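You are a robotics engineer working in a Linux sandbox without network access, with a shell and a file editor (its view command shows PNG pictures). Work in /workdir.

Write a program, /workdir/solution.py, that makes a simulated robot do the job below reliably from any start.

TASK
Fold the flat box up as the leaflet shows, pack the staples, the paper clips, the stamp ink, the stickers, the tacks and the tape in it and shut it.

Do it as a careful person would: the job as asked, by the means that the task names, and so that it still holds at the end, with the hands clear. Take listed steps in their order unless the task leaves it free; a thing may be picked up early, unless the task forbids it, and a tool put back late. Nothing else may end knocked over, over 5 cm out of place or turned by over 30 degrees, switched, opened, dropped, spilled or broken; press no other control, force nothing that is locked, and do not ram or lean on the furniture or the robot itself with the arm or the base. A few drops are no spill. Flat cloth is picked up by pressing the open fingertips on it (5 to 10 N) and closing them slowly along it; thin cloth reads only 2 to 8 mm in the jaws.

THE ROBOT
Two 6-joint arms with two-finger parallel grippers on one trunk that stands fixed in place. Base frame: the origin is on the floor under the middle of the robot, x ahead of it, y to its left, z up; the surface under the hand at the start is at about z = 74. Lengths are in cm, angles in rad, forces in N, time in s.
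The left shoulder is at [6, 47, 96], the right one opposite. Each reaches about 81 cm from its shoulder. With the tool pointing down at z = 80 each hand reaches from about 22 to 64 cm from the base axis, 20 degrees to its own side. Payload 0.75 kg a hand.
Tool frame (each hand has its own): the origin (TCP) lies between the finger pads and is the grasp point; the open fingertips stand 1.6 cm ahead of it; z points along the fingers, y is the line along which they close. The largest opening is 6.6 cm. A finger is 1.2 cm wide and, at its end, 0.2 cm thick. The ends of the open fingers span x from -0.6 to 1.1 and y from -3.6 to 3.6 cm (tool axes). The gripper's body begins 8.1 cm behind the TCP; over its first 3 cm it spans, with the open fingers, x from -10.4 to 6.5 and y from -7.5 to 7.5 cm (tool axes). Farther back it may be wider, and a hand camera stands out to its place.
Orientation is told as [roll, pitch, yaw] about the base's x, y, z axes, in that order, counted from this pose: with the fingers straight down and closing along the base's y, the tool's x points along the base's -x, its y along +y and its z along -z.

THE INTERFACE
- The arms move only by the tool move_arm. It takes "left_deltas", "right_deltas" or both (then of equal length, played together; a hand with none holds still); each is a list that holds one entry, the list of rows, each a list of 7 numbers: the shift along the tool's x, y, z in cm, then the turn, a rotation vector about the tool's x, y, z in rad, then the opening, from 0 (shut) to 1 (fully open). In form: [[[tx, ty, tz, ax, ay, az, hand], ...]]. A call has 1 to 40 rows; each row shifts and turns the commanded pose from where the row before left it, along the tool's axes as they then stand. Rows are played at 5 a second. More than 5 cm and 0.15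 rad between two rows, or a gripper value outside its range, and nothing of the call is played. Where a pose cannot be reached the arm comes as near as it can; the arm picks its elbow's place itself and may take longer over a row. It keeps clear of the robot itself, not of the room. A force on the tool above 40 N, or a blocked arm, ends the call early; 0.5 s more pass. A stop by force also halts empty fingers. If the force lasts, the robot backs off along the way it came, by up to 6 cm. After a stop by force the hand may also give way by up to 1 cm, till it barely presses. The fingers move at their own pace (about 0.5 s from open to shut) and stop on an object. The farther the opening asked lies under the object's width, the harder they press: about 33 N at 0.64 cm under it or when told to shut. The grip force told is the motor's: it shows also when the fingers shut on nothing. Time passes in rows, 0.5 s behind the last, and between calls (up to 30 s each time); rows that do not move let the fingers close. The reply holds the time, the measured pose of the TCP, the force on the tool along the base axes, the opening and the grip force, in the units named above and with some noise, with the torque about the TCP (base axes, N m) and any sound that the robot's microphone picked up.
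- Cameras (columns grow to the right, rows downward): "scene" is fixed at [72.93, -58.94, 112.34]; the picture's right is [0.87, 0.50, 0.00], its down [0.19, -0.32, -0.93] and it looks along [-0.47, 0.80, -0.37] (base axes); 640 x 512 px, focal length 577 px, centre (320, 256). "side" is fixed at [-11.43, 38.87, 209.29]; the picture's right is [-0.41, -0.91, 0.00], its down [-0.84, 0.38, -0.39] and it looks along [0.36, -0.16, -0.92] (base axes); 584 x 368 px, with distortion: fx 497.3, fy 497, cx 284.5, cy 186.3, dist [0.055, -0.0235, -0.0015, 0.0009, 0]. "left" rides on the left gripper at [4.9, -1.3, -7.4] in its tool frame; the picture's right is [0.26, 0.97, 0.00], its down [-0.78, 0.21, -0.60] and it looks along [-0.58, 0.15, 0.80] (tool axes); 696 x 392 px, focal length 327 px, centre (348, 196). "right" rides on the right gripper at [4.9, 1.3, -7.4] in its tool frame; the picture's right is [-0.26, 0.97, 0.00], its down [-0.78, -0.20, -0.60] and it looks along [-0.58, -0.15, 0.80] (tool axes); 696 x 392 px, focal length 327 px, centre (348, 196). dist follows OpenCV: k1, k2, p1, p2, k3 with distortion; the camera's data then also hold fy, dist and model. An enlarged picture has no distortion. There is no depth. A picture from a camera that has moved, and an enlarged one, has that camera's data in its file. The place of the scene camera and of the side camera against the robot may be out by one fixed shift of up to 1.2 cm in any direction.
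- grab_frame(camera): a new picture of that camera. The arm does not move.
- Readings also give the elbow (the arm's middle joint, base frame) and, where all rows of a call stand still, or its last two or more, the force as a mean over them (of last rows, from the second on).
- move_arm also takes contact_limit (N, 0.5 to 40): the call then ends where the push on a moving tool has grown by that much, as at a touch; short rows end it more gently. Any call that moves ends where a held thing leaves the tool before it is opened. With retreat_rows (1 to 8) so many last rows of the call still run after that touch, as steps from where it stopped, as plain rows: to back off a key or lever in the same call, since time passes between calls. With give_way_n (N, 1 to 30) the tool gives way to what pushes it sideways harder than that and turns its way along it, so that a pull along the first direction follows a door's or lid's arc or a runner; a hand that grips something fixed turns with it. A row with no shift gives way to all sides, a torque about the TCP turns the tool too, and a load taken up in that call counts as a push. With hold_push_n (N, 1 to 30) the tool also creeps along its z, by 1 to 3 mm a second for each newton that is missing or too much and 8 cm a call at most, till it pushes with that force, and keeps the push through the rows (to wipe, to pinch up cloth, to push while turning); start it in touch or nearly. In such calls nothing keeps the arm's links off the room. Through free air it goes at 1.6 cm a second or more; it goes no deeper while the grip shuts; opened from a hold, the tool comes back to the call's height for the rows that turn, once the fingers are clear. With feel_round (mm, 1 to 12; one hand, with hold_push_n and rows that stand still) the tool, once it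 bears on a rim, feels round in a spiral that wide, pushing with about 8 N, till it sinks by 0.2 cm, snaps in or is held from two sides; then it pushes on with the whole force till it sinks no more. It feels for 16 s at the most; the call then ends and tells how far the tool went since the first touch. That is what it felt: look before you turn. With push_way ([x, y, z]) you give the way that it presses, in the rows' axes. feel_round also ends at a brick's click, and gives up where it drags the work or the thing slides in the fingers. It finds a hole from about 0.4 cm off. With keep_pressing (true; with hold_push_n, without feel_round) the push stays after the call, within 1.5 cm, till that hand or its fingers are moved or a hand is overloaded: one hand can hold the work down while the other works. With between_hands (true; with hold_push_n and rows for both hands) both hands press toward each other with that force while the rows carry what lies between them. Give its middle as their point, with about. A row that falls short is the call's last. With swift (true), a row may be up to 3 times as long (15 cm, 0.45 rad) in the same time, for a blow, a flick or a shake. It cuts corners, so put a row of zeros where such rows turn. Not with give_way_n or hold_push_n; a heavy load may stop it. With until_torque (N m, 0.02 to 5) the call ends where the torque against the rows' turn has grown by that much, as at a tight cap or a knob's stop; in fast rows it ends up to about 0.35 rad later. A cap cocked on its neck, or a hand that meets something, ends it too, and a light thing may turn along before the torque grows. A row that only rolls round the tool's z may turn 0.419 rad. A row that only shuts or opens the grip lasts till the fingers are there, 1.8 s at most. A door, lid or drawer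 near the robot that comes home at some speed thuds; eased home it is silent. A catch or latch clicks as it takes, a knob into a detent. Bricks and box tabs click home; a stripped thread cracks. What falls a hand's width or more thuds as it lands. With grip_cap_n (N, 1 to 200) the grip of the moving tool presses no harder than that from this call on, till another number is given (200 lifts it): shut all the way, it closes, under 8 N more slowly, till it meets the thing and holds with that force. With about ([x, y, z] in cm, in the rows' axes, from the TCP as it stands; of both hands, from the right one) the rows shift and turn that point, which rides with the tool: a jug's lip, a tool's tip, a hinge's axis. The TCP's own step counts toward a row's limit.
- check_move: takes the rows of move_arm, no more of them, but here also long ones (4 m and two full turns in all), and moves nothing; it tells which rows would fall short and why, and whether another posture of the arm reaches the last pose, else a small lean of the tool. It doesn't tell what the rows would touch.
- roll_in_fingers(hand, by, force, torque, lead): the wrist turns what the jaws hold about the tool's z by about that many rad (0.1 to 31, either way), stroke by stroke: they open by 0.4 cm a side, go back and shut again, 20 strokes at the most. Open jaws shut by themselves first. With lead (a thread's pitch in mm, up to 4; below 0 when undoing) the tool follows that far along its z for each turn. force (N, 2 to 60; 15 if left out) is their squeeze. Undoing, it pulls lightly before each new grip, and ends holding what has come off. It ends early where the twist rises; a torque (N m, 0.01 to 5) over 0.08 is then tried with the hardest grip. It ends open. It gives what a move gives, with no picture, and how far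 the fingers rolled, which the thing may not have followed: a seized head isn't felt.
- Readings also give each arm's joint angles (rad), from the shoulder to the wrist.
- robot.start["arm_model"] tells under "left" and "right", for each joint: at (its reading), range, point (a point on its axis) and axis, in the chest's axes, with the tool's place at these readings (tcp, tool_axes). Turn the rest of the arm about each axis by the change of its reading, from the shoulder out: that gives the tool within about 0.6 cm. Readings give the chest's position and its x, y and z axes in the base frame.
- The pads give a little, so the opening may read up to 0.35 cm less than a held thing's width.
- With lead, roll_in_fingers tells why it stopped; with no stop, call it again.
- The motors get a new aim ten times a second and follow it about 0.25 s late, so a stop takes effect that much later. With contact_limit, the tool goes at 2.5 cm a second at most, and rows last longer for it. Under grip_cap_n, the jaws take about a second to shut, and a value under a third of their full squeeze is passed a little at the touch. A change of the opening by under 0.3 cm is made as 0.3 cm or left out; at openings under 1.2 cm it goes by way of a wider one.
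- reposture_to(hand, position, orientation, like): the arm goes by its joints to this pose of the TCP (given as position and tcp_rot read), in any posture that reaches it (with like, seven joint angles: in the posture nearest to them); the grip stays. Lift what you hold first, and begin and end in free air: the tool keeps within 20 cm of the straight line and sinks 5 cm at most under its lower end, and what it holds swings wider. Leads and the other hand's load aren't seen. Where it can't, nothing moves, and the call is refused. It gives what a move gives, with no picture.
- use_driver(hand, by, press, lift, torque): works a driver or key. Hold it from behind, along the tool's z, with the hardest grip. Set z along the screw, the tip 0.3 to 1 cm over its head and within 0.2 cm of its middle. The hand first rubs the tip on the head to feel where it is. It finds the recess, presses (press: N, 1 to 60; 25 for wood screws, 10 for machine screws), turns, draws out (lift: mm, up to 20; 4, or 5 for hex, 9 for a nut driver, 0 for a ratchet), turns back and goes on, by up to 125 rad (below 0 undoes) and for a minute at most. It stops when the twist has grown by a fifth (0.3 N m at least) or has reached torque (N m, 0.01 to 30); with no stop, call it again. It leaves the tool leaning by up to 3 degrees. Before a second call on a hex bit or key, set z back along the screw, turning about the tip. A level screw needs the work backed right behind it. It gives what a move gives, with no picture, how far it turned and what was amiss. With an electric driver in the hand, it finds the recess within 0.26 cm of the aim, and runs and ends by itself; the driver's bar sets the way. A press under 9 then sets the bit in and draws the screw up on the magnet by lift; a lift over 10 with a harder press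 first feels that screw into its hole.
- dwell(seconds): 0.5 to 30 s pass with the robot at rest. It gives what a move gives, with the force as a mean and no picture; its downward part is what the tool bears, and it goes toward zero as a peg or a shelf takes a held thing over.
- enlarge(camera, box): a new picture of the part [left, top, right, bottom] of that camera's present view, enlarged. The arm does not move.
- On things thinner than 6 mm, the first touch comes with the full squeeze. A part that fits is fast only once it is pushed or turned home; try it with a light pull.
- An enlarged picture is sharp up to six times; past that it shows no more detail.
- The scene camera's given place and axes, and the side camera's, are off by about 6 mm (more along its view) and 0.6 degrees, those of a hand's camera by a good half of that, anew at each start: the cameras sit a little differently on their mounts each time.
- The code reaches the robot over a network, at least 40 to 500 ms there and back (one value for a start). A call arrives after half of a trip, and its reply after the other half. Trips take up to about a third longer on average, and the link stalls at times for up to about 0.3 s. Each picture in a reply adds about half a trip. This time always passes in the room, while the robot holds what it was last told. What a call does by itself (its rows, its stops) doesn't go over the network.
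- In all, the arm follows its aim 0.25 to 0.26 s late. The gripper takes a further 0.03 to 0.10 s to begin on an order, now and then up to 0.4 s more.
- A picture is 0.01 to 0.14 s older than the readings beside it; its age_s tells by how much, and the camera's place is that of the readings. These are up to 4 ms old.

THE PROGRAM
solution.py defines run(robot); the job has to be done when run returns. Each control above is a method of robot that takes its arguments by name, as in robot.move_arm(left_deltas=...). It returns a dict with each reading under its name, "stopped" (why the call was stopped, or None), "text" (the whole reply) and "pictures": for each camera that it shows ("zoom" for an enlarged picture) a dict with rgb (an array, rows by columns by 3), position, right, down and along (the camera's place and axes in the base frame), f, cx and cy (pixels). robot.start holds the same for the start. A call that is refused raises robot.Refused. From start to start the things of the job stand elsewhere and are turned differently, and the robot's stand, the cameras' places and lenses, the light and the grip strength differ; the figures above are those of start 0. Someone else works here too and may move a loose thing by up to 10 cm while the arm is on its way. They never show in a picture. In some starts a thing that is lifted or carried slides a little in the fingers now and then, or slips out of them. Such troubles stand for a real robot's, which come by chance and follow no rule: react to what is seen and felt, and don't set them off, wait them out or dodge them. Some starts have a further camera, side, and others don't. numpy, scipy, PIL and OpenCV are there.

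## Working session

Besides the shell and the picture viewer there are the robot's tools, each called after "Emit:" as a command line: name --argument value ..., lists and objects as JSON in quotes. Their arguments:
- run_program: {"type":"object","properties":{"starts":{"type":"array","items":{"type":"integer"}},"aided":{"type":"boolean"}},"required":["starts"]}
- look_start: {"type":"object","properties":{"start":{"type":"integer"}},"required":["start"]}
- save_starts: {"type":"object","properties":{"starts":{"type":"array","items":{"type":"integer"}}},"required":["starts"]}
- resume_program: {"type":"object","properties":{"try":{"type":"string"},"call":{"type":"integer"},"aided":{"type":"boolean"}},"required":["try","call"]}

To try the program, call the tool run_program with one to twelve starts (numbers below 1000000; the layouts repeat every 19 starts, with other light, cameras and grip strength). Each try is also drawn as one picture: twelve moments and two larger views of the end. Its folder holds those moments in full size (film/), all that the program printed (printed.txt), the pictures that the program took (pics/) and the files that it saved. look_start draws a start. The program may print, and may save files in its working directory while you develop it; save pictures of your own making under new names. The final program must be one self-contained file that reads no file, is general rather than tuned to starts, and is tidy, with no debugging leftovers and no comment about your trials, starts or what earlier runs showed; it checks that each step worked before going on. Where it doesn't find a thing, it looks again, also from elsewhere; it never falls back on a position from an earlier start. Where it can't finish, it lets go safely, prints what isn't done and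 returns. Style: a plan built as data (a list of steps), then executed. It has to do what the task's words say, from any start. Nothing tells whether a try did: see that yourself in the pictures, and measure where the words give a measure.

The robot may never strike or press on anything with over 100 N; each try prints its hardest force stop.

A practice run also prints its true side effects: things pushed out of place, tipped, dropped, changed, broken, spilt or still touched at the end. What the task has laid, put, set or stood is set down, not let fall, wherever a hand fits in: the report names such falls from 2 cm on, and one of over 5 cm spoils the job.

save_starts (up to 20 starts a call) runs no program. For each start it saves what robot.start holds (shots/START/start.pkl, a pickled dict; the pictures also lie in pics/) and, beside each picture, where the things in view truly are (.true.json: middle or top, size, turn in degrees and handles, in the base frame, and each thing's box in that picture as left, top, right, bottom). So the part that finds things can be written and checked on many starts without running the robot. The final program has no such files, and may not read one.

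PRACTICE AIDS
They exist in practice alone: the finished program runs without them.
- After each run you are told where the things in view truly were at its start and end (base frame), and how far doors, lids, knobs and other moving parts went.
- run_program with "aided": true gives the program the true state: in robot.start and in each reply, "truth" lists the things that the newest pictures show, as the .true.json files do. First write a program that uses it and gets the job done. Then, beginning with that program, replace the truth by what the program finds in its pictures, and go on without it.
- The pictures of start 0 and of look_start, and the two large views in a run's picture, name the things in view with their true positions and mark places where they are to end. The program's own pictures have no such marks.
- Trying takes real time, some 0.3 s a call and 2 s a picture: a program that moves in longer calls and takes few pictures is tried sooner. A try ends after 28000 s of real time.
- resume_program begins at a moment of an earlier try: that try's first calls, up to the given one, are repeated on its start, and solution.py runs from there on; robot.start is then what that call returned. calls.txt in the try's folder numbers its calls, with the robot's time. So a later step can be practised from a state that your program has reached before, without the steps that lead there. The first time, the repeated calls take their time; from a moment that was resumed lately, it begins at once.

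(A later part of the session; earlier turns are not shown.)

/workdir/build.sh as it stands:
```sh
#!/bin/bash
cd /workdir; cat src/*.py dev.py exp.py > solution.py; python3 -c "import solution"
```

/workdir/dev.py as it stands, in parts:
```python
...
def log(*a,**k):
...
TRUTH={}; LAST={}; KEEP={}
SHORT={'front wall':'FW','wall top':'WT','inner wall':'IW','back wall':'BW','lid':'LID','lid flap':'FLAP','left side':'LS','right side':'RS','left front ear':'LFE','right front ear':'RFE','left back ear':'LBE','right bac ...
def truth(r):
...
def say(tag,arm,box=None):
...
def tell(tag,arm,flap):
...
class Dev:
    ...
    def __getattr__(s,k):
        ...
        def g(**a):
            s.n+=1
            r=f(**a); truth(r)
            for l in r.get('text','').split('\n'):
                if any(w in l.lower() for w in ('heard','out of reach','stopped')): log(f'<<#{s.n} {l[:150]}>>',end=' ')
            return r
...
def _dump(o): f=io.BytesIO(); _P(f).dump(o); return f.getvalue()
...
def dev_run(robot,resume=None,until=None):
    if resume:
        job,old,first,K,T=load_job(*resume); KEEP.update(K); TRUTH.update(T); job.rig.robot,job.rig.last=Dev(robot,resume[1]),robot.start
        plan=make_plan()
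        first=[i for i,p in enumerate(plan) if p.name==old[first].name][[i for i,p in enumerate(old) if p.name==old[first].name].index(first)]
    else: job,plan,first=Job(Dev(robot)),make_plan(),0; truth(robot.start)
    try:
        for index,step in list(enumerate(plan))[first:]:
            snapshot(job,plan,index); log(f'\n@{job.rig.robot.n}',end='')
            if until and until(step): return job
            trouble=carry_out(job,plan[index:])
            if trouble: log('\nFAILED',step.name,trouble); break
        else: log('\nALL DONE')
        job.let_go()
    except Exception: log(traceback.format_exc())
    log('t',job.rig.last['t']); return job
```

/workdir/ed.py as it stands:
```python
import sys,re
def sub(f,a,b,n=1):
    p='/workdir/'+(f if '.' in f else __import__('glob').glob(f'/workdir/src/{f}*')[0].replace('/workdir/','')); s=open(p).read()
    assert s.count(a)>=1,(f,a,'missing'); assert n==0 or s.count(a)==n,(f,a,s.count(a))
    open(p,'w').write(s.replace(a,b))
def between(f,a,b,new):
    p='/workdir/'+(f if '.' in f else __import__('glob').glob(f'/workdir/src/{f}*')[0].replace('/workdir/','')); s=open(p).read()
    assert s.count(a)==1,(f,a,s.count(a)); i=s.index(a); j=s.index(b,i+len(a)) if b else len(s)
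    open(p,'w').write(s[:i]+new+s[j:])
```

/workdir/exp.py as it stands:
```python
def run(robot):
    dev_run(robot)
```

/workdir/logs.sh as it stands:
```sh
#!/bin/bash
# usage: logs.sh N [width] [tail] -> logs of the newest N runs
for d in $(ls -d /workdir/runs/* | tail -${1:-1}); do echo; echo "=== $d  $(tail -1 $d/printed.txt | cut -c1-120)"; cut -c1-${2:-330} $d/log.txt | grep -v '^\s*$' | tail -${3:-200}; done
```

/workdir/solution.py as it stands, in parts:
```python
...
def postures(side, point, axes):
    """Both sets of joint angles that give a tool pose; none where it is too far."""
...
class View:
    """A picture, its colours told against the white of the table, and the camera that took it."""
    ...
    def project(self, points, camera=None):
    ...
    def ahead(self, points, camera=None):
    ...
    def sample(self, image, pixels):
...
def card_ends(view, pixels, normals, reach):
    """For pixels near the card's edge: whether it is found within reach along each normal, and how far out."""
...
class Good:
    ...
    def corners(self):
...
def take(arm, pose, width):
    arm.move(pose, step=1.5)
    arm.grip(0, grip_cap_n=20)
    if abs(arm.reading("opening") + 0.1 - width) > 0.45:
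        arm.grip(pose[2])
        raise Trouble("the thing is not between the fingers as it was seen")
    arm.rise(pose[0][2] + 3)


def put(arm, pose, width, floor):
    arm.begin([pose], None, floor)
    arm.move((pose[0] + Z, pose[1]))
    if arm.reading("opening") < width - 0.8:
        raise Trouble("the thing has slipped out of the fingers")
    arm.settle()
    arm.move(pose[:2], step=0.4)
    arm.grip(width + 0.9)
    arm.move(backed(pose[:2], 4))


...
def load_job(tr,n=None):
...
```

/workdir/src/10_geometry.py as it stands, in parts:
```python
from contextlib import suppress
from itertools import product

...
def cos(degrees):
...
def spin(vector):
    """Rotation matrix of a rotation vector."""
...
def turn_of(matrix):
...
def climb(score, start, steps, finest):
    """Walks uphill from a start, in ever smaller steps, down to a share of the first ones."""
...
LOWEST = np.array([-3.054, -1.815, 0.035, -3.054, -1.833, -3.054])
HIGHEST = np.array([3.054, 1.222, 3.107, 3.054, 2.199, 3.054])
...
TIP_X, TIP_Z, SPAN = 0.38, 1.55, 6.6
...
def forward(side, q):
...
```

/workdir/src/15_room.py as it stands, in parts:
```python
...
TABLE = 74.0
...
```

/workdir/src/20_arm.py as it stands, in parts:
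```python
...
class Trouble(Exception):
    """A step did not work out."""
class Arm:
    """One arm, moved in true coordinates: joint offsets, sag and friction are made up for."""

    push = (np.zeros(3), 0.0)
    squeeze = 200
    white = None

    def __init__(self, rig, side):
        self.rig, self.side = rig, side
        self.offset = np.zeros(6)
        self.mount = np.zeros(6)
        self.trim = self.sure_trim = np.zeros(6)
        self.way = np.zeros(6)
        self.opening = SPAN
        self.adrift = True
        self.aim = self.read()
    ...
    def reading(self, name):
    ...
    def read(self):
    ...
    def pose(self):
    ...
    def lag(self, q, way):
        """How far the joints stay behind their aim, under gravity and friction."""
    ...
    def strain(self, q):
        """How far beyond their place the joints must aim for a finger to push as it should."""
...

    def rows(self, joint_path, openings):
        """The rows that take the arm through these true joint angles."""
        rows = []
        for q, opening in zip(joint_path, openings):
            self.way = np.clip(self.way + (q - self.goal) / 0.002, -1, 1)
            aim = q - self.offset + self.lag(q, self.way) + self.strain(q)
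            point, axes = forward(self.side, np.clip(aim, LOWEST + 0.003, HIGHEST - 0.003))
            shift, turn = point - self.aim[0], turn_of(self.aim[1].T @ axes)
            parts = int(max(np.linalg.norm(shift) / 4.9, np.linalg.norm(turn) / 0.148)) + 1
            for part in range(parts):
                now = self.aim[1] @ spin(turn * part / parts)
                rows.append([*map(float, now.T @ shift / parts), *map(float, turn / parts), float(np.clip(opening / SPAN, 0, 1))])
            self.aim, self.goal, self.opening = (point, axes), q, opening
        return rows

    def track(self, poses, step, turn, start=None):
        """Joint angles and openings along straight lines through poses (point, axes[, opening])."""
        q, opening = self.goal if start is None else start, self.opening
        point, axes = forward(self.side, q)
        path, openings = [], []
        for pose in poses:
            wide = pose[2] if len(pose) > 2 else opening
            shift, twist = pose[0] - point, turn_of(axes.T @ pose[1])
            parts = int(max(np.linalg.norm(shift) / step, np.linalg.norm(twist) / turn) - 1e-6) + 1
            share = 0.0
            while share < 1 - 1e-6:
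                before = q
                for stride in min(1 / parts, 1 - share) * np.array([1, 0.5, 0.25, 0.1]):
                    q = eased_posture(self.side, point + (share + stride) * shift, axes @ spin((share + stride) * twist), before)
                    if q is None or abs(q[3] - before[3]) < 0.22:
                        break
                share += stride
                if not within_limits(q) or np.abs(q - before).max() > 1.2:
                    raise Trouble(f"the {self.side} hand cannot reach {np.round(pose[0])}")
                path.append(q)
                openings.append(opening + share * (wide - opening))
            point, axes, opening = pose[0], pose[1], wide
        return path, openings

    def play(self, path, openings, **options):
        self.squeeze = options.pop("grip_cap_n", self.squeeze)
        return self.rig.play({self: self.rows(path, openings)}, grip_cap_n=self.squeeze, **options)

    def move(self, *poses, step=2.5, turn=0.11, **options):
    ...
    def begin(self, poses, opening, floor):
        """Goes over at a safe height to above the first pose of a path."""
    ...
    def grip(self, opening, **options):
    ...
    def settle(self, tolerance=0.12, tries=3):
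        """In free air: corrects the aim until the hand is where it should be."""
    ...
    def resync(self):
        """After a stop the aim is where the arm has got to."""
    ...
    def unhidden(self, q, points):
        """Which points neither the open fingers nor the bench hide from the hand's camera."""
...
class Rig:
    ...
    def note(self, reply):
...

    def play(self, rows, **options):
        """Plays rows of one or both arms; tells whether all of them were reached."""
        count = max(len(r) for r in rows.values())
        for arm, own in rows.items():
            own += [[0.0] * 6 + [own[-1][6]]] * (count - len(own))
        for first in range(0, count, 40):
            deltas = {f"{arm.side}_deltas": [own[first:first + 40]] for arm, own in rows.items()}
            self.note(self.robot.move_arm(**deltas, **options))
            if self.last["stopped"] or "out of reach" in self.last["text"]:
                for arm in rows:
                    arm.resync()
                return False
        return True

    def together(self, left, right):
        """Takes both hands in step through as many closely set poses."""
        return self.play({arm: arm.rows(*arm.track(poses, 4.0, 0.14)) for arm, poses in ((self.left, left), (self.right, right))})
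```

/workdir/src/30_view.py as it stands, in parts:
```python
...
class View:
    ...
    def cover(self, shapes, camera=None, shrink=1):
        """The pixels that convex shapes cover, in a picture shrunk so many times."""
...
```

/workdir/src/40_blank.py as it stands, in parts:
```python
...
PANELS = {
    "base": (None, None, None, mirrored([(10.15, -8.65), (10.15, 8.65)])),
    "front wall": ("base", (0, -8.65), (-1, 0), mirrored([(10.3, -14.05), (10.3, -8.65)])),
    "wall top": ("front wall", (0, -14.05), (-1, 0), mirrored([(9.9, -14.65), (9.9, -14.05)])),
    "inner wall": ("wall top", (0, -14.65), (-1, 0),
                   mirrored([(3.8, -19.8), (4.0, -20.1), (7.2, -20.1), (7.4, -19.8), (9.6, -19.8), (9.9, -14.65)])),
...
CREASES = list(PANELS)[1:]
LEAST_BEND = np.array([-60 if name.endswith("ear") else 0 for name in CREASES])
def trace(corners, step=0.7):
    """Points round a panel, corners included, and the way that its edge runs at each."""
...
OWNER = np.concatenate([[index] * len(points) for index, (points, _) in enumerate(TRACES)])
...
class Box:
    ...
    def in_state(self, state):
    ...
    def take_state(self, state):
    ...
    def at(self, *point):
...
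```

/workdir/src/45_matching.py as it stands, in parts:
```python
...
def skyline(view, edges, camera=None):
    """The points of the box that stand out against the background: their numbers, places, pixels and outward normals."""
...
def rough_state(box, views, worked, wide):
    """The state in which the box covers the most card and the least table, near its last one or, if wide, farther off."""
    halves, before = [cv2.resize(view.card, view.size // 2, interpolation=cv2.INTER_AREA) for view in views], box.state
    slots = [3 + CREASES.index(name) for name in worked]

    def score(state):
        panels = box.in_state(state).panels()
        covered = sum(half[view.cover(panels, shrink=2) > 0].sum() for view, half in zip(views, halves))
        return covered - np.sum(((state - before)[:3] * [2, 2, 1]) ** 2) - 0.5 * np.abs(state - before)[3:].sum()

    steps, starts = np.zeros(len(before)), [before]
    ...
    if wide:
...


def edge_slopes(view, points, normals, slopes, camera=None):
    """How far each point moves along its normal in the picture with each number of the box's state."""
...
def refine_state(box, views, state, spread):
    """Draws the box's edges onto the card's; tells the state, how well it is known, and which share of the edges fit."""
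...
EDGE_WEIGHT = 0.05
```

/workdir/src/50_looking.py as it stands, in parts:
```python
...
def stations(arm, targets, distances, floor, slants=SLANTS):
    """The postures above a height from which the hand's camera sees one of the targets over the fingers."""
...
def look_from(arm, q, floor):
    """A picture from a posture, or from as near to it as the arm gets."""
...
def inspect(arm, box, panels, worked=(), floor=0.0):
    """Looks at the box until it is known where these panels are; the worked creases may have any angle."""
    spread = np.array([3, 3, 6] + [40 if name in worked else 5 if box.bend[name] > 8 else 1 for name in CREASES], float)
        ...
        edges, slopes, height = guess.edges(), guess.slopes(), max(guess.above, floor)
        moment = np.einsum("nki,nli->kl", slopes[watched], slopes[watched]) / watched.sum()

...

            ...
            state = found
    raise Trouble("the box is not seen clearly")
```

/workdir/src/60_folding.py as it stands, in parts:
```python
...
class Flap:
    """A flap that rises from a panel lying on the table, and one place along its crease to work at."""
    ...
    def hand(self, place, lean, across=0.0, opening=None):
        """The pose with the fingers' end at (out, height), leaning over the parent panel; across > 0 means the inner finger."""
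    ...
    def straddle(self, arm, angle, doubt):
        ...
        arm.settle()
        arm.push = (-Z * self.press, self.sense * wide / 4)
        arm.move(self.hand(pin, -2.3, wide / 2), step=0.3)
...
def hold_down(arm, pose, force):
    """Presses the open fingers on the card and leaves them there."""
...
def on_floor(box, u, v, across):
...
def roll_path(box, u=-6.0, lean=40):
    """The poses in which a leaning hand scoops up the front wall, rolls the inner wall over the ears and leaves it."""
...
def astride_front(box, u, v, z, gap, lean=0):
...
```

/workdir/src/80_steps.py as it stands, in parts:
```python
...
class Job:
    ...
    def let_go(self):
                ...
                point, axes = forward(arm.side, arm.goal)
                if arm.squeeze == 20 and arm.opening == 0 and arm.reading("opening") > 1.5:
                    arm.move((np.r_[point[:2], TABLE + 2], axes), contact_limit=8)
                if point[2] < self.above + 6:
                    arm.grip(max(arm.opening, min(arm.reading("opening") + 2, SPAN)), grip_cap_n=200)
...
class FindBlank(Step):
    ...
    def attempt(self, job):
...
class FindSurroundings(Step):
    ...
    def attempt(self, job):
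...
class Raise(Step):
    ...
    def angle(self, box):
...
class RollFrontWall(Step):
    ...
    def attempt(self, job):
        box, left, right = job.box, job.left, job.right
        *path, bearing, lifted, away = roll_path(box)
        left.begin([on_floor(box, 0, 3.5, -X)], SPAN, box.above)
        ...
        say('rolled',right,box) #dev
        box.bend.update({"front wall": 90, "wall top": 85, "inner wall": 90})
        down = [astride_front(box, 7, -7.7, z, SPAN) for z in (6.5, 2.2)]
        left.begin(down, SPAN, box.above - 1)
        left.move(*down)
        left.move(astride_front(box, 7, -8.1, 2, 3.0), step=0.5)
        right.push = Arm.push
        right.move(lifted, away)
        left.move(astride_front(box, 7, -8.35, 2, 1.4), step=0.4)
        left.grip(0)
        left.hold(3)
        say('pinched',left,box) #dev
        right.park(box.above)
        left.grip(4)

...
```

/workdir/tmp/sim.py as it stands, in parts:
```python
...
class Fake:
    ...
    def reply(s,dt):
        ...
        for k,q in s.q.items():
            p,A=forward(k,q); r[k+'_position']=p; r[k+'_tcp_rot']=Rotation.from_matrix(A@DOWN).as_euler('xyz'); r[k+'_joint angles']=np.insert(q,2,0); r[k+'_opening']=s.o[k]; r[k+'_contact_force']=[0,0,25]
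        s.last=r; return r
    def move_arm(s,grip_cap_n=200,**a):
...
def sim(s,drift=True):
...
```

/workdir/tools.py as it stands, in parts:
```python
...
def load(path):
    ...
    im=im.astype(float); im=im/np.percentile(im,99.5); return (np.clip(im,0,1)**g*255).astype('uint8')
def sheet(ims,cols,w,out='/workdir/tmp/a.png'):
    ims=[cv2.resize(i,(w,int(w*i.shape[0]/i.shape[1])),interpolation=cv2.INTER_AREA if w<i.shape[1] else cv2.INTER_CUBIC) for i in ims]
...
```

```bash
cd /workdir; for n in 066; do sed -n '/^def run(/,$p' runs/${n}_start11/solution.py | cut -c1-220; cut -c1-200 runs/${n}_start11/log.txt; done; cut -c1-200 runs/065_start11/log.txt | head -30
```

```text
def run(robot):
    rig,box=resume(robot,'065',200); L,R=rig.left,rig.right; sync(rig)
    path=roll_path(box,-6,40); log(path[0][1])
    R.begin(path,0,box.origin[2]+10); say('begin',R,box)
    for k,p in enumerate(path):
        R.move(p,step=1.5)
        if k==0: R.settle()
        say(f'p{k}',R,box)
        if k in (7,10): zoom(rig,'scene',box.at(0,-9,4),16)
[[ 1.   -0.03  0.03]
 [-0.04 -0.77  0.64]
 [ 0.   -0.64 -0.77]]
#201 begin t=443 r tip=[ -6.06 -21.28   8.56] miss=[-0.1 -0.2 -0.2] F=[-2 -3  0] o=0.00/26 box=37.7,24.8,-3,0 LBE=86 RBE=85 LS=88 RS=87 IW=19 WT=5 LFE=87
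#205 p0 t=448 r tip=[ -6.19 -20.99   2.05] miss=[-0.2  0.   0. ] F=[ 1  2 -2] o=0.00/26 box=37.7,24.8,-3,0 
#206 p1 t=450 r tip=[ -6.16 -20.88   0.34] miss=[-0.2 -0.1 -0.1] F=[-1 -2  2] o=0.00/26 box=37.7,24.8,-3,0 
#207 p2 t=451 r tip=[ -5.71 -19.21   0.47] miss=[ 0.3 -0.2  0. ] F=[-2 -3  1] o=0.00/26 box=37.7,24.8,-3,0 
#208 p3 t=452 r tip=[ -5.99 -17.53   3.93] miss=[ 0.  -0.4 -0.6] F=[ 0 -1 -3] o=0.00/26 box=37.7,24.8,-3,0 IW=28 WT=10 FW=11
#209 p4 t=454 r tip=[ -6.05 -15.13   6.37] miss=[-0.1 -0.5 -0.6] F=[-3 -6  1] o=0.00/26 box=37.7,24.8,-3,0 IW=36 WT=15 FW=22
#210 p5 t=455 r tip=[ -5.63 -12.61   7.24] miss=[ 0.4 -0.6 -0.5] F=[-2 -6  1] o=1.96/0 box=37.7,24.8,-3,0 IW=33 WT=14 FW=52
#211 p6 t=456 r tip=[-5.52 -9.81  7.13] miss=[ 0.5 -0.2  0.1] F=[-2 -6  3] o=3.81/0 box=37.7,24.8,-3,0 LFE=88 IW=32 FW=79
#212 p7 t=457 r tip=[-5.52 -8.13  6.22] miss=[ 0.5 -0.3  0.4] F=[-2 -9  6] o=4.40/0 box=37.7,24.8,-3,0 LFE=90 WT=19 IW=40 FW=90
#215 p8 t=459 r tip=[-5.55 -7.56  5.04] miss=[0.4 0.  0.7] F=[-2 -7  7] o=5.00/1 box=37.7,24.8,-3,0 WT=43 IW=42
#216 p9 t=461 r tip=[-5.46 -7.37  4.4 ] miss=[0.5 0.3 1.1] F=[2 3 7] o=4.77/2 box=37.7,24.8,-3,0 WT=56
#217 p10 t=462 r tip=[-5.53 -7.58  3.91] miss=[0.5 0.3 1.1] F=[2 2 6] o=4.25/3 box=37.7,24.8,-3,0 LFE=89 WT=74 FW=86
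| press in=-0.9,0.34 o=6.59 t=-2 F=20 g=0 a=0 h=0.0 | shut in=-0.9,0.34 o=5.99 t=-3 F=22 g=9 a=0 h=-0.1 | tilt 57 in=-0.9,0.52 o=5.22 t=48 F=28 g=8 a=42 h=-0.6
#196 == inner wall t=429 l tip=[  0.   -17.09   6.94] miss=[ 0.   0.2 -0.1] F=[-2  2  2] o=6.51/0 box=37.7,24.8,-3,0 IW=19 WT=5 RFE=87 LFE=87 RS=87 LS=88
#200 pin t=437 l tip=[-0.44  3.95  0.44] miss=[-0.4  0.5  0.1] F=[-5  2 24] o=6.44/0 box=37.7,24.8,-3,0 LBE=86 RBE=85
#201 begin t=443 r tip=[ -8.  -21.3   8.6] miss=[-0.  -0.3 -0.2] F=[-1 -2  1] o=0.00/26 box=37.7,24.8,-3,0 
#204 p0 t=448 r tip=[ -7.95 -20.96   1.98] miss=[ 0.1  0.1 -0. ] F=[ 0 -1  1] o=0.00/26 box=37.7,24.8,-3,0 
#205 p1 t=449 r tip=[ -7.97 -20.98   1.84] miss=[0. 0. 0.] F=[-2 -2  1] o=0.00/26 box=37.7,24.8,-3,0  >>right hand out of reach, approached as far as the arm can: row 1 (row 1: the arm would meet the 
#206 p2 t=450 r tip=[ -7.87 -20.81   1.92] miss=[0. 0. 0.] F=[-2 -2  2] o=0.00/26 box=37.7,24.8,-3,0  >>right hand out of reach, approached as far as the arm can: row 1 (row 1: the arm would meet the 
#207 p3 t=451 r tip=[ -7.52 -16.63   5.26] miss=[0.5 0.5 0.7] F=[-2 -3  0] o=0.00/26 box=37.7,24.8,-3,0 
#208 p4 t=453 r tip=[ -7.6  -14.24   7.63] miss=[0.4 0.3 0.6] F=[-1 -2  0] o=0.00/26 box=37.7,24.8,-3,0 
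#209 p5 t=454 r tip=[ -7.6  -11.6    8.43] miss=[0.4 0.4 0.7] F=[-2 -4  0] o=2.04/0 box=37.7,24.8,-3,0 
#210 p6 t=455 r tip=[-7.61 -9.19  7.8 ] miss=[0.4 0.4 0.7] F=[-2 -4  2] o=3.77/0 box=37.7,24.8,-3,0 
#211 p7 t=457 r tip=[-7.67 -7.41  6.45] miss=[0.4 0.4 0.6] F=[-2 -6  1] o=4.48/0 box=37.7,24.8,-3,0 
#214 p8 t=459 r tip=[-7.65 -6.95  5.17] miss=[0.4 0.6 0.8] F=[ 0 -3  1] o=5.07/0 box=37.7,24.8,-3,0 
#215 p9 t=460 r tip=[-7.71 -7.12  4.02] miss=[0.3 0.6 0.7] F=[0 0 1] o=4.77/0 box=37.7,24.8,-3,0 
#216 p10 t=461 r tip=[-7.74 -7.25  3.57] miss=[0.3 0.7 0.8] F=[1 1 0] o=4.18/0 box=37.7,24.8,-3,0 
```

```bash
cd /workdir; python3 - <<'E'
from ed import *
between('20','    def rows(self, joint_path, openings):','    def track(','''    def aims(self, joint_path, openings):
        """What the controller must aim at (point, axes, opening) to take the arm through these true joint angles."""
        aims = []
        for q, opening in zip(joint_path, openings):
            self.way = np.clip(self.way + (q - self.goal) / 0.002, -1, 1)
            aim = q - self.offset + self.lag(q, self.way) + self.strain(q)
            aims.append((*forward(self.side, np.clip(aim, LOWEST + 0.003, HIGHEST - 0.003)), opening))
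            self.goal, self.opening = q, opening
        return aims

    def rows(self, aims):
        """The rows that lead through aims, and for each row the number of the aim that it leads to."""
        rows, numbers = [], []
        for number, (point, axes, opening) in enumerate(aims):
            shift, turn = point - self.aim[0], turn_of(self.aim[1].T @ axes)
            parts = int(max(np.linalg.norm(shift) / 4.9, np.linalg.norm(turn) / 0.148)) + 1
            for part in range(parts):
                now = self.aim[1] @ spin(turn * part / parts)
                rows.append([*map(float, now.T @ shift / parts), *map(float, turn / parts), float(np.clip(opening / SPAN, 0, 1))])
                numbers.append(number)
            self.aim = point, axes
        return rows, numbers

''')
sub('20',"self.rig.play({self: self.rows(path, openings)}","self.rig.play({self: self.aims(path, openings)}")
sub('20',"arm: arm.rows(*arm.track(","arm: arm.aims(*arm.track(")
between('20','    def play(self, rows, **options):','    def together(','''    def play(self, aims, **options):
        """Takes one arm or both through their aims; tells whether all were reached. Card that leaves the jaws is no reason to stop."""
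        rows, numbers = zip(*[arm.rows(own) for arm, own in aims.items()])
        count = max(map(len, rows))
        rows = [own + [[0.0] * 6 + [own[-1][6]]] * (count - len(own)) for own in rows]
        for first in range(0, count, 40):
            self.note(self.robot.move_arm(**{f"{arm.side}_deltas": [own[first:first + 40]] for arm, own in zip(aims, rows)}, **options))
            text = self.last["text"]
            if self.last["stopped"] or "out of reach" in text:
                slipped = re.search(r"row (\\d+).*left the tool", text)
                if slipped and not any(arm.carrying for arm in aims):
                    row = first + int(slipped[1]) - 1
                    rest = {arm: [(*arm.aim, arm.opening)] for arm in self.arms.values()}
                    rest.update({arm: aims[arm][own[min(row, len(own) - 1)]:] for arm, own in zip(aims, numbers)})
                    for arm in rest:
                        arm.aim, arm.adrift = arm.read(), True
                    return self.play(rest, **options)
                for arm in self.arms.values() if self.last["stopped"] else aims:
                    arm.resync()
                return False
        return True

''')
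sub('20',"    white = None\n","    white = None\n    carrying = False\n")
sub('10',"from contextlib import suppress\n","import re\nfrom contextlib import suppress\n")
sub('70','''        raise Trouble("the thing is not between the fingers as it was seen")
''','''        raise Trouble("the thing is not between the fingers as it was seen")
    arm.carrying = True
''')
sub('70','''    arm.grip(width + 0.9)
''','''    arm.carrying = False
    arm.grip(width + 0.9)
''')
sub('80','''                if arm.squeeze == 20 and arm.opening == 0 and arm.reading("opening") > 1.5:
                    arm.move((np.r_[point[:2], TABLE + 2], axes), contact_limit=8)
''','''                if arm.carrying and arm.reading("opening") > 1.5:
                    arm.move((np.r_[point[:2], TABLE + 2], axes), contact_limit=8)
                    point = arm.pose()[0]
                arm.carrying = False
''')
# pressing
between('60','''        arm.push = (-Z * self.press, self.sense * wide / 4)''','''        log(tell('press\'''','''        for _ in range(3):
            arm.push = (-Z * self.press, self.sense * wide / 4)
            arm.move(self.hand(pin, -2.3, wide / 2), step=0.3)
            lack = 25 - arm.reading("contact_force")[2]
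            self.press = np.clip(self.press + 0.8 * lack, 3, 24)
            if abs(lack) < 5:
                break
''')
sub('60',"        arm.settle()\n        for _ in range(3):","        log(f'F0={arm.reading(\"contact_force\")[2]:.0f}',end='')\n        arm.settle()\n        for _ in range(3):")
sub('60',"tell('press', arm, self)","tell(f'press {self.press:.0f}', arm, self)")
sub('60',"arm.push = (-Z * 12, flap.sense * 2.0)","arm.push = (-Z * min(flap.press, 12), flap.sense * 2.0)")
sub('80',"tries, press = 9, 16","tries, press = 9, 12")
# rolling from any state
between('60','def roll_path(','def astride_front(','''def roll_path(box, u=-6.0, lean=40):
    """The poses in which a leaning hand takes up the front wall as it stands, rolls the inner wall over the ears and leaves it."""
    wall = Flap(box, (u, -8.65), (0, -1), 5.4, -1)
    wall.in_line, begin = False, (min(box.bend["front wall"], 70), min(box.bend["wall top"] + box.bend["inner wall"], 90))

    def bearing(state, away=0.0):
        place = on_inner_wall(*state)
        gap = ((0.9 if state[0] < 87 else 0.6) - place[0]) / cos(lean) if state[0] > 75 else max(0.0, min(state[0] - 30, 40) / 10)
        return wall.hand(place + away, -lean, gap / 2, gap)

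    if sum(begin) < 55:
        edge = on_inner_wall(*begin, 5.15)[0]
        path = [wall.hand(place, -lean, 0, 0) for place in ((edge + 1.5, 2.0), (edge + 1.2, 0.45), (edge - 0.5, 0.45))]
    else:
        path = [bearing((*begin, 3.5), away) for away in ((4, 1), 0)]
    states = [(max(a, begin[0]), max(b, begin[1]), radius) for a, b, radius in ROLL]
    place = on_inner_wall(*states[-1])
    return path + [bearing(state) for state in states] + [wall.hand(place + away, -lean, 2.5, 5.5) for away in ((0.3, 0.6), (4, 6))]


''')
sub('60','''def on_inner_wall(wall, bend, radius):''','''# The front wall's angle, the inner wall's angle to it, and how far from its crease the finger bears on it.
ROLL = ((12, 38, 4.0), (30, 48, 3.8), (50, 58, 3.6), (68, 68, 3.5), (80, 80, 3.4), (83, 100, 3.2), (84, 120, 3.0), (85, 135, 2.8), (87, 142, 2.8))


def on_inner_wall(wall, bend, radius):''')
sub('80','''inspect(job.left, job.box, ["front wall", "inner wall"], ["front wall", "inner wall"], TABLE + 15 * (self.tried > 0))''',
 '''inspect(job.left, job.box, ["front wall"], ["front wall", "wall top", "inner wall"] * self.touched)''')
sub('80','''        bend = job.box.bend
        return bend["front wall"] > 78 and bend["wall top"] + bend["inner wall"] > 140
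''','''        return job.box.bend["front wall"] > 75
''')
sub('80',"[self.flap], [self.flap])","[self.flap], [self.flap] * self.touched)")
sub('80','''["lid", "left side"], ["back wall", "lid"])''','''["lid", "left side"], ["back wall", "lid"] * self.touched)''')
sub('80','''["lid", "front wall"], ["back wall", "lid"])''','''["lid", "front wall"], ["back wall", "lid"] * self.touched)''')
sub('80',"tries, tried = 4, 0","tries, tried, touched = 4, 0, False")
sub('80','''        if not self.tried:
            inspect(job.left, job.box, ["base"])''','''        if not self.touched:
            inspect(job.left, job.box, ["base"])''')
sub('90','''            if move:
                slides += 1
''','''            if job.box:
                job.box.views = ()
            if move:
                slides += 1
''')
sub('90','''            step.attempt(job)
''','''            step.touched = True
            step.attempt(job)
''')
sub('40','''how far each crease is bent."""

''','''how far each crease is bent."""

    views = ()  # The pictures that have shown it so, since it was last touched.

''')
between('45','def rough_state(','def edge_slopes(','''def rough_state(box, views, spread, wide):
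    """The state in which the box covers the most card and the least table, near its last one or, if wide, farther off."""
    halves, before = [cv2.resize(view.card, view.size // 2, interpolation=cv2.INTER_AREA) for view in views], box.state

    def score(state):
        panels = box.in_state(state).panels()
        covered = sum(half[view.cover(panels, shrink=2) > 0].sum() for view, half in zip(views, halves))
        return covered - np.sum(((state - before)[:3] * [2, 2, 1]) ** 2) - 0.5 * np.abs(state - before)[3:].sum()

    steps, starts = np.r_[2, 2, 4, np.zeros(len(CREASES))], [before]
    if wide:
        starts += [before + np.r_[x, y, np.zeros(len(before) - 2)] for x, y in product((-7, 7), repeat=2)]
    state = max((climb(score, start, steps, 0.25) for start in starts), key=lambda found: found[1])[0]
    for group in [np.flatnonzero(spread > 20), *[[slot] for slot in range(3, len(before)) if wide]]:
        angles = list(product(*[range(LEAST_BEND[slot - 3], 120, 10 if len(group) < 3 else 20) for slot in group]))
        trials = np.tile(state, (len(angles), 1))
        trials[:, group] = angles
        state = max([state, *trials], key=score)
    steps[3:] = 16 * ((spread[3:] > 6) | wide)
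    return climb(score, state, steps / 2, 0.2)[0]


''')
between('50','def inspect(',None,'''def inspect(arm, box, panels, worked=()):
    """Looks at the box until it is known where these panels are; the worked creases may have any angle."""
    loose = [name for name in CREASES if name.endswith("ear") and PANELS[name][0] in worked]
    spread = np.array([3, 3, 6] + [40 if name in worked else 12 if name in loose else 5 if abs(box.bend[name]) > 8 else 1 for name in CREASES], float)
    watched = np.isin(OWNER, [list(PANELS).index(name) for name in panels])
    views, state = list(box.views), box.state
    known = refine_state(box, views, state, spread)[1]
    for turn in range(6):
        guess = box.in_state(state)
        edges, slopes = guess.edges(), guess.slopes()
        moment = np.einsum("nki,nli->kl", slopes[watched], slopes[watched]) / watched.sum()

        def doubt(known):
            return np.trace(np.linalg.solve(known, moment)) ** 0.5

        def cost(q):
            camera = arm.camera(q - arm.offset)
            kept, points, _, normals = skyline(arm.lens, edges, camera)
            slope = edge_slopes(arm.lens, points, normals, slopes[kept], camera)[arm.unhidden(q, points)]
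            away = np.abs(q - arm.goal).max()
            return np.log(doubt(known + slope.T @ slope * EDGE_WEIGHT)) + 0.25 * away + 5 * (len(views) + turn > 0 and away < 0.3)

        if turn == 0 and not worked and doubt(known) < 0.18:
            return
        target, height = edges[0][watched].mean(0), max(guess.above, box.above)
        nearest = max(22 if turn < 2 else 31, height - target[2] + 10)
        places = stations(arm, [target, (target + guess.at(0, 6, 2)) / 2], nearest + np.array([0, 7, 14]), height)
        if not places:
            break
        views.append(look_from(arm, min(sorted(places, key=lambda q: np.abs(q - arm.goal).max())[:200], key=cost), height))
        found, known, fit = refine_state(box, views, rough_state(box, views, spread, False), spread)
        wide=bool(fit<0.86) #dev
        if fit < 0.86:
            other = refine_state(box, views, rough_state(box, views, spread, True), spread)
            found, known, fit = other if other[2] > fit + 0.03 else (found, known, fit)
        surprise = np.max(np.abs(found - box.state) / np.r_[2.5, 2.5, 5, [15] * len(CREASES)])
        log(f'[{fit:.2f} {doubt(known):.2f}{"w"*wide}]',end='')
        if fit < 0.8:
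            views, known = views[-1:] if len(views) > 1 else views, np.diag(spread ** -2)
        elif doubt(known) < 0.13 + 0.035 * turn and (len(views) > 1 or surprise < 1):
            box.take_state(found)
            box.views = views[-3:]
            return
        else:
            state = found
    box.views = ()
    raise Trouble("the box is not seen clearly")


''')
sub('tmp/sim.py','''_rows=Arm.rows''','''_rows=Arm.aims''')
sub('tmp/sim.py','''Arm.rows=rows''','''Arm.aims=rows''')
sub('dev.py','''    D.states[D.n]=_dump((job,plan,index,KEEP,TRUTH)); rig.robot,rig.last=D,last
''','''    views=job.box.views if job.box else ()
    if job.box: job.box.views=()
    D.states[D.n]=_dump((job,plan,index,KEEP,TRUTH)); rig.robot,rig.last=D,last
    if job.box: job.box.views=views
''')
sub('dev.py',"log(f'<<#{s.n} {l[:150]}>>',end=' ')","log(f'<<#{s.n} {l.replace(\"approached as far as the arm can\",\"\").split(\"; the comm\")[0].split(\"(the readings\")[0][:130]}>>',end=' ')")
sub('dev.py',"log(f'\\n@{job.rig.robot.n}',end='')","log(f' @{job.rig.robot.n}',end=' ')")
E
printf 'def run(robot):\n    dev_run(robot,resume=("091_start11",311))\n' > exp.py; ./build.sh;  export OMP_NUM_THREADS=1; python3 tmp/sim.py 11 | head -20; grep -n "def refine_state" -A3 src/45*
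```

```text
11: done t=928 cpu=11 
   turn in the right front ear: [43. 24. -3.] -> [38. 24. -4.] m-inf -> 1.8 stapl:r[30  0] stapl:l[43 19] paper:r[30  0] paper:l[32 20] stamp:r[30  0] stamp:l[38 25] stick:r[30  0] stick:l[44 24] tacks:l[32 25] tape:r[31  0] tape:l[38 20]
   worst {}
107:def refine_state(box, views, state, spread):
108-    """Draws the box's edges onto the card's; tells the state, how well it is known, and which share of the edges fit."""
109-    start = state
110-    for reach in (9, 6, 4, 3, 3):
```

```bash
cd /workdir; printf 'def run(robot):\n    dev_run(robot,resume=("091_start11",311) if robot.start["t"]>1 else None)\n' > exp.py; ./build.sh
```

```text
(no output)
```

Emit:
resume_program --try "091_start11" --call 311 --aided true

```text
start 11: the program ran to its end; ended at 836 s after 108 calls; force stops 1, the hardest at 40 N; side effects: none; picture: runs/092_start11/film.png
truly, at the start (base frame, cm): flat box middle [42.7, 23.6, 74.1], turned -3.0 degrees; staples middle [33.3, -20.1, 75.3], turned -22.0 degrees; flat box inside top [42.7, 23.8, 74.3], turned -3.0 degrees; paper clips middle [41.3, -23.9, 75.4], turned -29.0 degrees; stamp ink middle [36.6, -13.1, 75.7], turned -23.0 degrees; stickers middle [44.6, -16.8, 75.3], turned -27.0 degrees; tacks middle [39.9, -6.0, 75.4], turned -20.0 degrees; tape middle [47.9, -9.7, 75.3], turned -28.0 degrees; grey goods tray middle [40.6, -14.9, 74.6], turned -25.0 degrees; flat box left front ear middle [29.3, 13.0, 74.1], turned to -0.0 degrees (shut 90.0, open 0.0); flat box inner wall middle [41.8, 6.4, 74.1], turned to -0.0 degrees (shut 90.0, open 0.0); flat box wall top middle [41.9, 9.3, 74.1], turned to -0.0 degrees (shut 90.0, open 0.0); flat box front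 wall middle [42.1, 12.3, 74.1], turned to -0.0 degrees (shut 90.0, open 0.0); flat box left side middle [29.9, 24.3, 74.1], turned to 0.0 degrees (shut 90.0, open 0.0); flat box right front ear middle [54.9, 11.7, 74.1], turned to -0.0 degrees (shut 90.0, open 0.0); flat box left back ear middle [30.5, 35.5, 74.1], turned to 0.0 degrees (shut 90.0, open 0.0)
truly, at the end (base frame, cm): flat box middle [38.4, 23.8, 74.2], turned -1.0 degrees; staples middle [33.3, -20.1, 75.3], turned -22.0 degrees; flat box inside top [38.4, 24.0, 74.3], turned -1.0 degrees; paper clips middle [41.3, -23.9, 75.4], turned -29.0 degrees; stamp ink middle [36.6, -13.1, 75.7], turned -23.0 degrees; stickers middle [44.6, -16.8, 75.3], turned -27.0 degrees; tacks middle [39.9, -6.0, 75.4], turned -20.0 degrees; tape middle [47.9, -9.7, 75.3], turned -28.0 degrees; flat box left back ear middle [30.8, 32.5, 77.2], turned to 84.0 degrees (shut 90.0, open 0.0); flat box left lid wing middle [26.9, 46.4, 74.2], turned to 1.3 degrees (shut 90.0, open 0.0); flat box back wall middle [38.6, 35.1, 74.2], turned to -0.1 degrees (shut 90.0, open 0.0); flat box lid middle [38.7, 45.9, 74.1], turned to 0.1 degrees (shut 90.0, open 0.0); flat box right back ear middle [46.2, 32.5, 77.2], turned to 79.9 degrees (shut 90.0, open 0.0); flat box left side middle [27.8, 24.0, 76.8], turned to 80.7 degrees (shut 90.0, open 0.0); flat box lid flap middle [38.8, 56.3, 74.2], turned to 0.0 degrees (shut 90.0, open 0.0); grey goods tray middle [40.6, -14.9, 74.6], turned -25.0 degrees
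truly, parts that move: flat box left front ear turns from 90 (shut) to 0 (open) degrees: -0 at the start, -5.1 to 151 on the way, 86 at the end; flat box inner wall turns from 90 (shut) to 0 (open) degrees: -0 at the start, -0 to 154 on the way, 91.6 at the end; flat box wall top turns from 90 (shut) to 0 (open) degrees: -0 at the start, -0 to 37.3 on the way, 16.2 at the end; flat box front wall turns from 90 (shut) to 0 (open) degrees: -0 at the start, -0.2 to 90.3 on the way, 18.1 at the end; flat box left side turns from 90 (shut) to 0 (open) degrees: 0 at the start, 0 to 137.1 on the way, 80.7 at the end; flat box right front ear turns from 90 (shut) to 0 (open) degrees: -0 at the start, -42.7 to 145.4 on the way, 83.4 at the end; flat box left back ear turns from 90 (shut) to 0 (open) degrees: 0 at the start, -5.1 to 148.8 on the way, 84 at the end; flat box back wall turns from 90 (shut) to 0 (open) degrees: -0 at the start, -1.2 to 0.6 on the way, -0.1 at the end
```

```bash
cd /workdir; ./logs.sh 1 300
```

```text
=== /workdir/runs/092_start11  
 @311 [0.96 0.13][0.96 0.10]
#315 t=630 roll the front wall over the ears /0 box=38.6,28.5,-14 err=0.1,-0.1,0.3 FW=0(-0) IW=22(15) 
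  slide [ 38.63  28.49 -14.08] -> [38.25 22.   -4.  ] margin -inf -> 1.9
[0.96 0.15][0.97 0.11]
#328 t=649 roll the front wall over the ears /0 box=38.4,21.8,-4 err=0.0,-0.1,0.1 FW=0(-0) IW=20(15) 
   rolled r tip=[-5.3 -7.2  4.4] F=[ 0  0 12] o=3.89 db=[-0.   0.1],0 LFE=88 WT=33 IW=71 FW=82 LBE=85 RBE=80 LS=82 
   pinched l tip=[ 7.  -8.2  2.4] F=[-1  1  0] o=2.96 db=[-0.2 -0.9],8 RFE=90 FW=90 IW=128 RS=87 WT=24 LS=87 [0.85 0.41w][0.80 0.31w][0.80 0.14w]
#355 t=708 roll the front wall over the ears /1 box=38.7,18.4,-3 err=-0.2,-2.7,0.3 FW=80(52) IW=90(77)  @355 
#355 t=708 click the inner wall's tabs home /0 box=38.7,18.4,-3 err=-0.2,-2.7,0.3 FW=80(52) 
  !! TROUBLE the left hand missed the card
[0.84 0.94w][0.65 0.37w][0.72 0.27w][0.62 0.35w][0.77 0.34w][0.84 0.34w]
  !! TROUBLE the box is not seen clearly
[0.85 0.93w][0.77 0.21w][0.69 0.24w][0.86 0.48w][0.76 0.32w][0.71 0.58w]
  !! TROUBLE the box is not seen clearly
[0.82 0.26w][0.84 0.84w][0.67 0.18w][0.85 0.46w][0.68 0.31w][0.74 0.64w]
  !! TROUBLE the box is not seen clearly
[0.82 0.29w][0.81 0.56w][0.70 0.21w][0.87 0.35][0.67 0.29w][0.72 0.61w]
  !! TROUBLE the box is not seen clearly
FAILED click the inner wall's tabs home the box is not seen clearly
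t 835.7
```

```bash
cd /workdir; python3 - <<'E'
from ed import *
between('60','ROLL = (','\n\n\ndef on_inner_wall','ROLL = ((12, 38, 4.0), (30, 48, 3.4), (50, 55, 2.6), (68, 60, 1.9), (84, 64, 1.4), (89, 80, 1.5), (89, 100, 2.1), (88, 120, 2.8), (87, 138, 3.2))')
between('80','        *path, bearing, lifted, away = roll_path(box)','        box.bend.update({"front wall": 90','''        *path, lifted, away = roll_path(box)
        left.begin([on_floor(box, 0, 3.5, -X)], SPAN, box.above)
        hold_down(left, on_floor(box, 0, 3.5, -X), 18)
        left.push = Arm.push
        right.begin(path, 0, box.above)
        right.move(path[0])
        right.settle()
        right.move(*path[1:-5], step=1.5)
        say('up',right,box) #dev
        for pose, down in zip(path[-5:], (2, 5, 8, 8, 8)):
            right.push = (box.axes @ [0, 8 - down, -down], 0.0)
            right.move(pose, step=0.5)
            say('roll',right,box) #dev
''')
sub('80','''        left.move(*down)
''','''        left.move(*down)
        say('down',left,box) #dev
''')
sub('80','''        right.move(lifted, away)
''','''        say('3.0',left,box) #dev
        right.move(lifted, away)
''')
sub('80','''        say('pinched',left,box) #dev
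''','''        say('pinched',left,box) #dev
        if KEEP.get('stop'): raise SystemExit #dev
''')
sub('dev.py',"    except Exception: log(traceback.format_exc())","    except SystemExit: pass\n    except Exception: log(traceback.format_exc())")
E
printf 'def run(robot):\n    KEEP["stop"]=1\n    dev_run(robot,resume=("091_start11",311) if robot.start["t"]>1 else None)\n' > exp.py; ./build.sh
```

```text
(no output)
```

Emit:
resume_program --try "091_start11" --call 311 --aided true

```text
start 11: the program ran to its end; ended at 693 s after 38 calls; force stops 0; side effects: flat box front is still touched; flat box inner is still touched; picture: runs/093_start11/film.png
truly, at the start (base frame, cm): flat box middle [42.7, 23.6, 74.1], turned -3.0 degrees; staples middle [33.3, -20.1, 75.3], turned -22.0 degrees; flat box inside top [42.7, 23.8, 74.3], turned -3.0 degrees; paper clips middle [41.3, -23.9, 75.4], turned -29.0 degrees; stamp ink middle [36.6, -13.1, 75.7], turned -23.0 degrees; stickers middle [44.6, -16.8, 75.3], turned -27.0 degrees; tacks middle [39.9, -6.0, 75.4], turned -20.0 degrees; tape middle [47.9, -9.7, 75.3], turned -28.0 degrees; grey goods tray middle [40.6, -14.9, 74.6], turned -25.0 degrees; flat box left front ear middle [29.3, 13.0, 74.1], turned to -0.0 degrees (shut 90.0, open 0.0); flat box inner wall middle [41.8, 6.4, 74.1], turned to -0.0 degrees (shut 90.0, open 0.0); flat box wall top middle [41.9, 9.3, 74.1], turned to -0.0 degrees (shut 90.0, open 0.0); flat box front wall middle [42.1, 12.3, 74.1], turned to -0.0 degrees (shut 90.0, open 0.0); flat box left side middle [29.9, 24.3, 74.1], turned to 0.0 degrees (shut 90.0, open 0.0); flat box right front ear middle [54.9, 11.7, 74.1], turned to -0.0 degrees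 (shut 90.0, open 0.0); flat box left back ear middle [30.5, 35.5, 74.1], turned to 0.0 degrees (shut 90.0, open 0.0)
truly, at the end (base frame, cm): flat box middle [38.9, 22.0, 74.2], turned -3.0 degrees; staples middle [33.3, -20.1, 75.3], turned -22.0 degrees; flat box inside top [38.9, 22.1, 74.4], turned -3.0 degrees; paper clips middle [41.3, -23.9, 75.4], turned -29.0 degrees; stamp ink middle [36.6, -13.1, 75.7], turned -23.0 degrees; stickers middle [44.6, -16.8, 75.3], turned -27.0 degrees; tacks middle [39.9, -6.0, 75.4], turned -20.0 degrees; tape middle [47.9, -9.7, 75.3], turned -28.0 degrees; flat box right front ear middle [45.8, 13.3, 76.9], turned to 90.0 degrees (shut 90.0, open 0.0); flat box inner wall middle [38.5, 13.9, 77.2], turned to 120.7 degrees (shut 90.0, open 0.0); flat box front wall middle [38.5, 13.3, 76.8], turned to 90.5 degrees (shut 90.0, open 0.0); flat box wall top middle [38.5, 13.6, 79.6], turned to 58.8 degrees (shut 90.0, open 0.0); flat box left front ear middle [31.2, 14.0, 76.9], turned to 90.0 degrees (shut 90.0, open 0.0); flat box right side middle [49.1, 21.5, 76.9], turned to 87.9 degrees (shut 90.0, open 0.0); flat box left side middle [28.6, 22.5, 76.9], turned to 87.9 degrees (shut 90.0, open 0.0); flat box right back ear middle [46.7, 30.4, 77.0], turned to 80.2 degrees (shut 90.0, open 0.0)
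truly, parts that move: flat box left front ear turns from 90 (shut) to 0 (open) degrees: -0 at the start, -0 to 106.5 on the way, 90 at the end; flat box inner wall turns from 90 (shut) to 0 (open) degrees: -0 at the start, -0 to 121 on the way, 120.7 at the end; flat box wall top turns from 90 (shut) to 0 (open) degrees: -0 at the start, -0 to 58.8 on the way, 58.8 at the end; flat box front wall turns from 90 (shut) to 0 (open) degrees: -0 at the start, -0.1 to 92.7 on the way, 90.5 at the end; flat box left side turns from 90 (shut) to 0 (open) degrees: 0 at the start, 0 to 87.9 on the way, 87.9 at the end; flat box right front ear turns from 90 (shut) to 0 (open) degrees: -0 at the start, -0 to 108.3 on the way, 90 at the end; flat box left back ear turns from 90 (shut) to 0 (open) degrees: 0 at the start, 0 to 84.8 on the way, 84.8 at the end; flat box right side turns from 90 (shut) to 0 (open) degrees: 86.8 at the start, 83.3 to 89.3 on the way, 87.9 at the end
```

```bash
cd /workdir; ./logs.sh 1 300 12
```

```text
=== /workdir/runs/093_start11  
  slide [ 38.67  28.45 -14.05] -> [38.25 22.   -4.  ] margin -inf -> 1.9
[0.96 0.15][0.97 0.12]
#328 t=648 roll the front wall over the ears /0 box=38.4,21.7,-4 err=0.1,-0.1,0.2 FW=0(-0) IW=20(15) 
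   up r tip=[ -5.6 -11.6   6. ] F=[-2 -6  1] o=3.81 db=[0.  0.1],0 LFE=86 WT=16 IW=27 LBE=85 FW=64 RBE=80 LS=80 
   roll r tip=[-7.1 -8.4  6.4] F=[-1 -6  2] o=2.26 db=[0.  0.1],0 FW=87 
   roll r tip=[-7.1 -7.8  5.7] F=[-3 -7  8] o=3.11 db=[0.  0.1],0 LFE=101 WT=21 IW=31 FW=92 
   roll r tip=[-6.9 -7.6  4.8] F=[-4 -7 13] o=4.14 db=[0.  0.1],0 LFE=105 WT=43 IW=38 
   roll r tip=[-6.8 -7.2  4.5] F=[ -8 -14  21] o=4.48 db=[0.  0.1],0  
   roll r tip=[-6.7 -7.   4.5] F=[ -6 -10  23] o=4.29 db=[0.  0.2],0 WT=46 IW=42 
   down l tip=[ 7.  -7.7  5.3] F=[-13   9  31] o=6.59 db=[0.1 0.3],0 RFE=104 WT=28 IW=76 RS=84 
   3.0 l tip=[ 6.9 -8.   2.6] F=[-3  1  2] o=3.03 db=[ 0.2 -0.7],0 LFE=89 RFE=89 IW=96 FW=88 WT=53 LS=86 
   pinched l tip=[ 7.  -8.3  2.5] F=[0 1 2] o=0.81 db=[ 0.3 -0. ],0 IW=121 WT=59 RS=88 t 692.5
```

```bash
cd /workdir; cat > tmp/ov.py <<'E'
import sys; sys.path[:0]=['/workdir','/workdir/tmp']
from solution import *
import solution, json, glob
from tools import sheet
solution.log=lambda *a,**k:print(*a,**k)
def view_of(job,f):
    d=json.load(open(f[:-4]+'.json')); d['rgb']=cv2.imread(f)[...,::-1]; arm=job.rig.arms[f.split('_')[-1][:-4]]
    v=View(d,arm.white); A=v.axes@arm.bracket[1].T; p=v.point-A@arm.bracket[0]
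    v.joints=postures(arm.side,p,A)[0]; v.arm=arm; v.point,v.axes=arm.camera(v.joints); v.file=f; return v
def pics(run): return [f for f in sorted(glob.glob(f'/workdir/runs/{run}/pics/*.png')) if f.endswith(('left.png','right.png')) and '/000_' not in f]
def draw(v,box=None,goods=(),gain=0.85):
    im=np.ascontiguousarray(np.uint8(np.clip(v.colour[...,::-1]*gain*255,0,255)))
    if box is not None:
        for P in box.panels(): cv2.polylines(im,[np.int32(v.project(P[v.ahead(P)])*8)],True,(255,120,0),1,cv2.LINE_AA,3)
        _,pts,px,n=skyline(v,box.edges())
        if len(px):
            ok,out=card_ends(v,px,n,3); inner,outer=v.sample(v.card,px+np.array([-4,4])[:,None,None]*n)
            for p,o,i,u in zip(px,ok,inner,outer): cv2.circle(im,tuple(np.int32(p)),2,(0,255,0) if o else (0,0,255) if i<-0.5 or u>0.5 else (0,255,255),-1)
    for g in goods: cv2.polylines(im,[cv2.convexHull(np.int32(v.project(g.corners())*8))],True,(255,255,0),1,cv2.LINE_AA,3)
    cv2.putText(im,v.file.split('/')[-1],(5,20),0,0.6,(0,0,255),2); return im
E
cat > tmp/t5.py <<'E'
from ov import *
job=load_job('092_start11')[0]; F=pics('092_start11'); print([f.split('/')[-1] for f in F][:14])
V=[view_of(job,f) for f in F[4:8]]
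b=job.box; b.origin[:2]=38.7,21.2; b.yaw=-3.5; b.bend.update({'front wall':52,'wall top':13,'inner wall':77})
sp=np.array([3,3,6]+[10]*len(CREASES),float)
s,k,fit=refine_state(b,V[:3],b.state,sp); print(s,fit)
sheet([draw(v,b.in_state(s)) for v in V],2,640)
E
python3 tmp/t5.py
```

```text
['358_left.png', '360_left.png', '362_left.png', '374_left.png', '376_left.png', '400_left.png', '402_left.png', '405_left.png', '419_left.png', '421_left.png', '423_left.png', '425_left.png', '428_left.png', '430_left.png']
[38.93 21.18 -2.77 51.91 13.76 78.    1.77  0.    0.   77.9   1.72 81.85 80.8  83.2   0.   76.33 76.88] 0.8145695364238411
```

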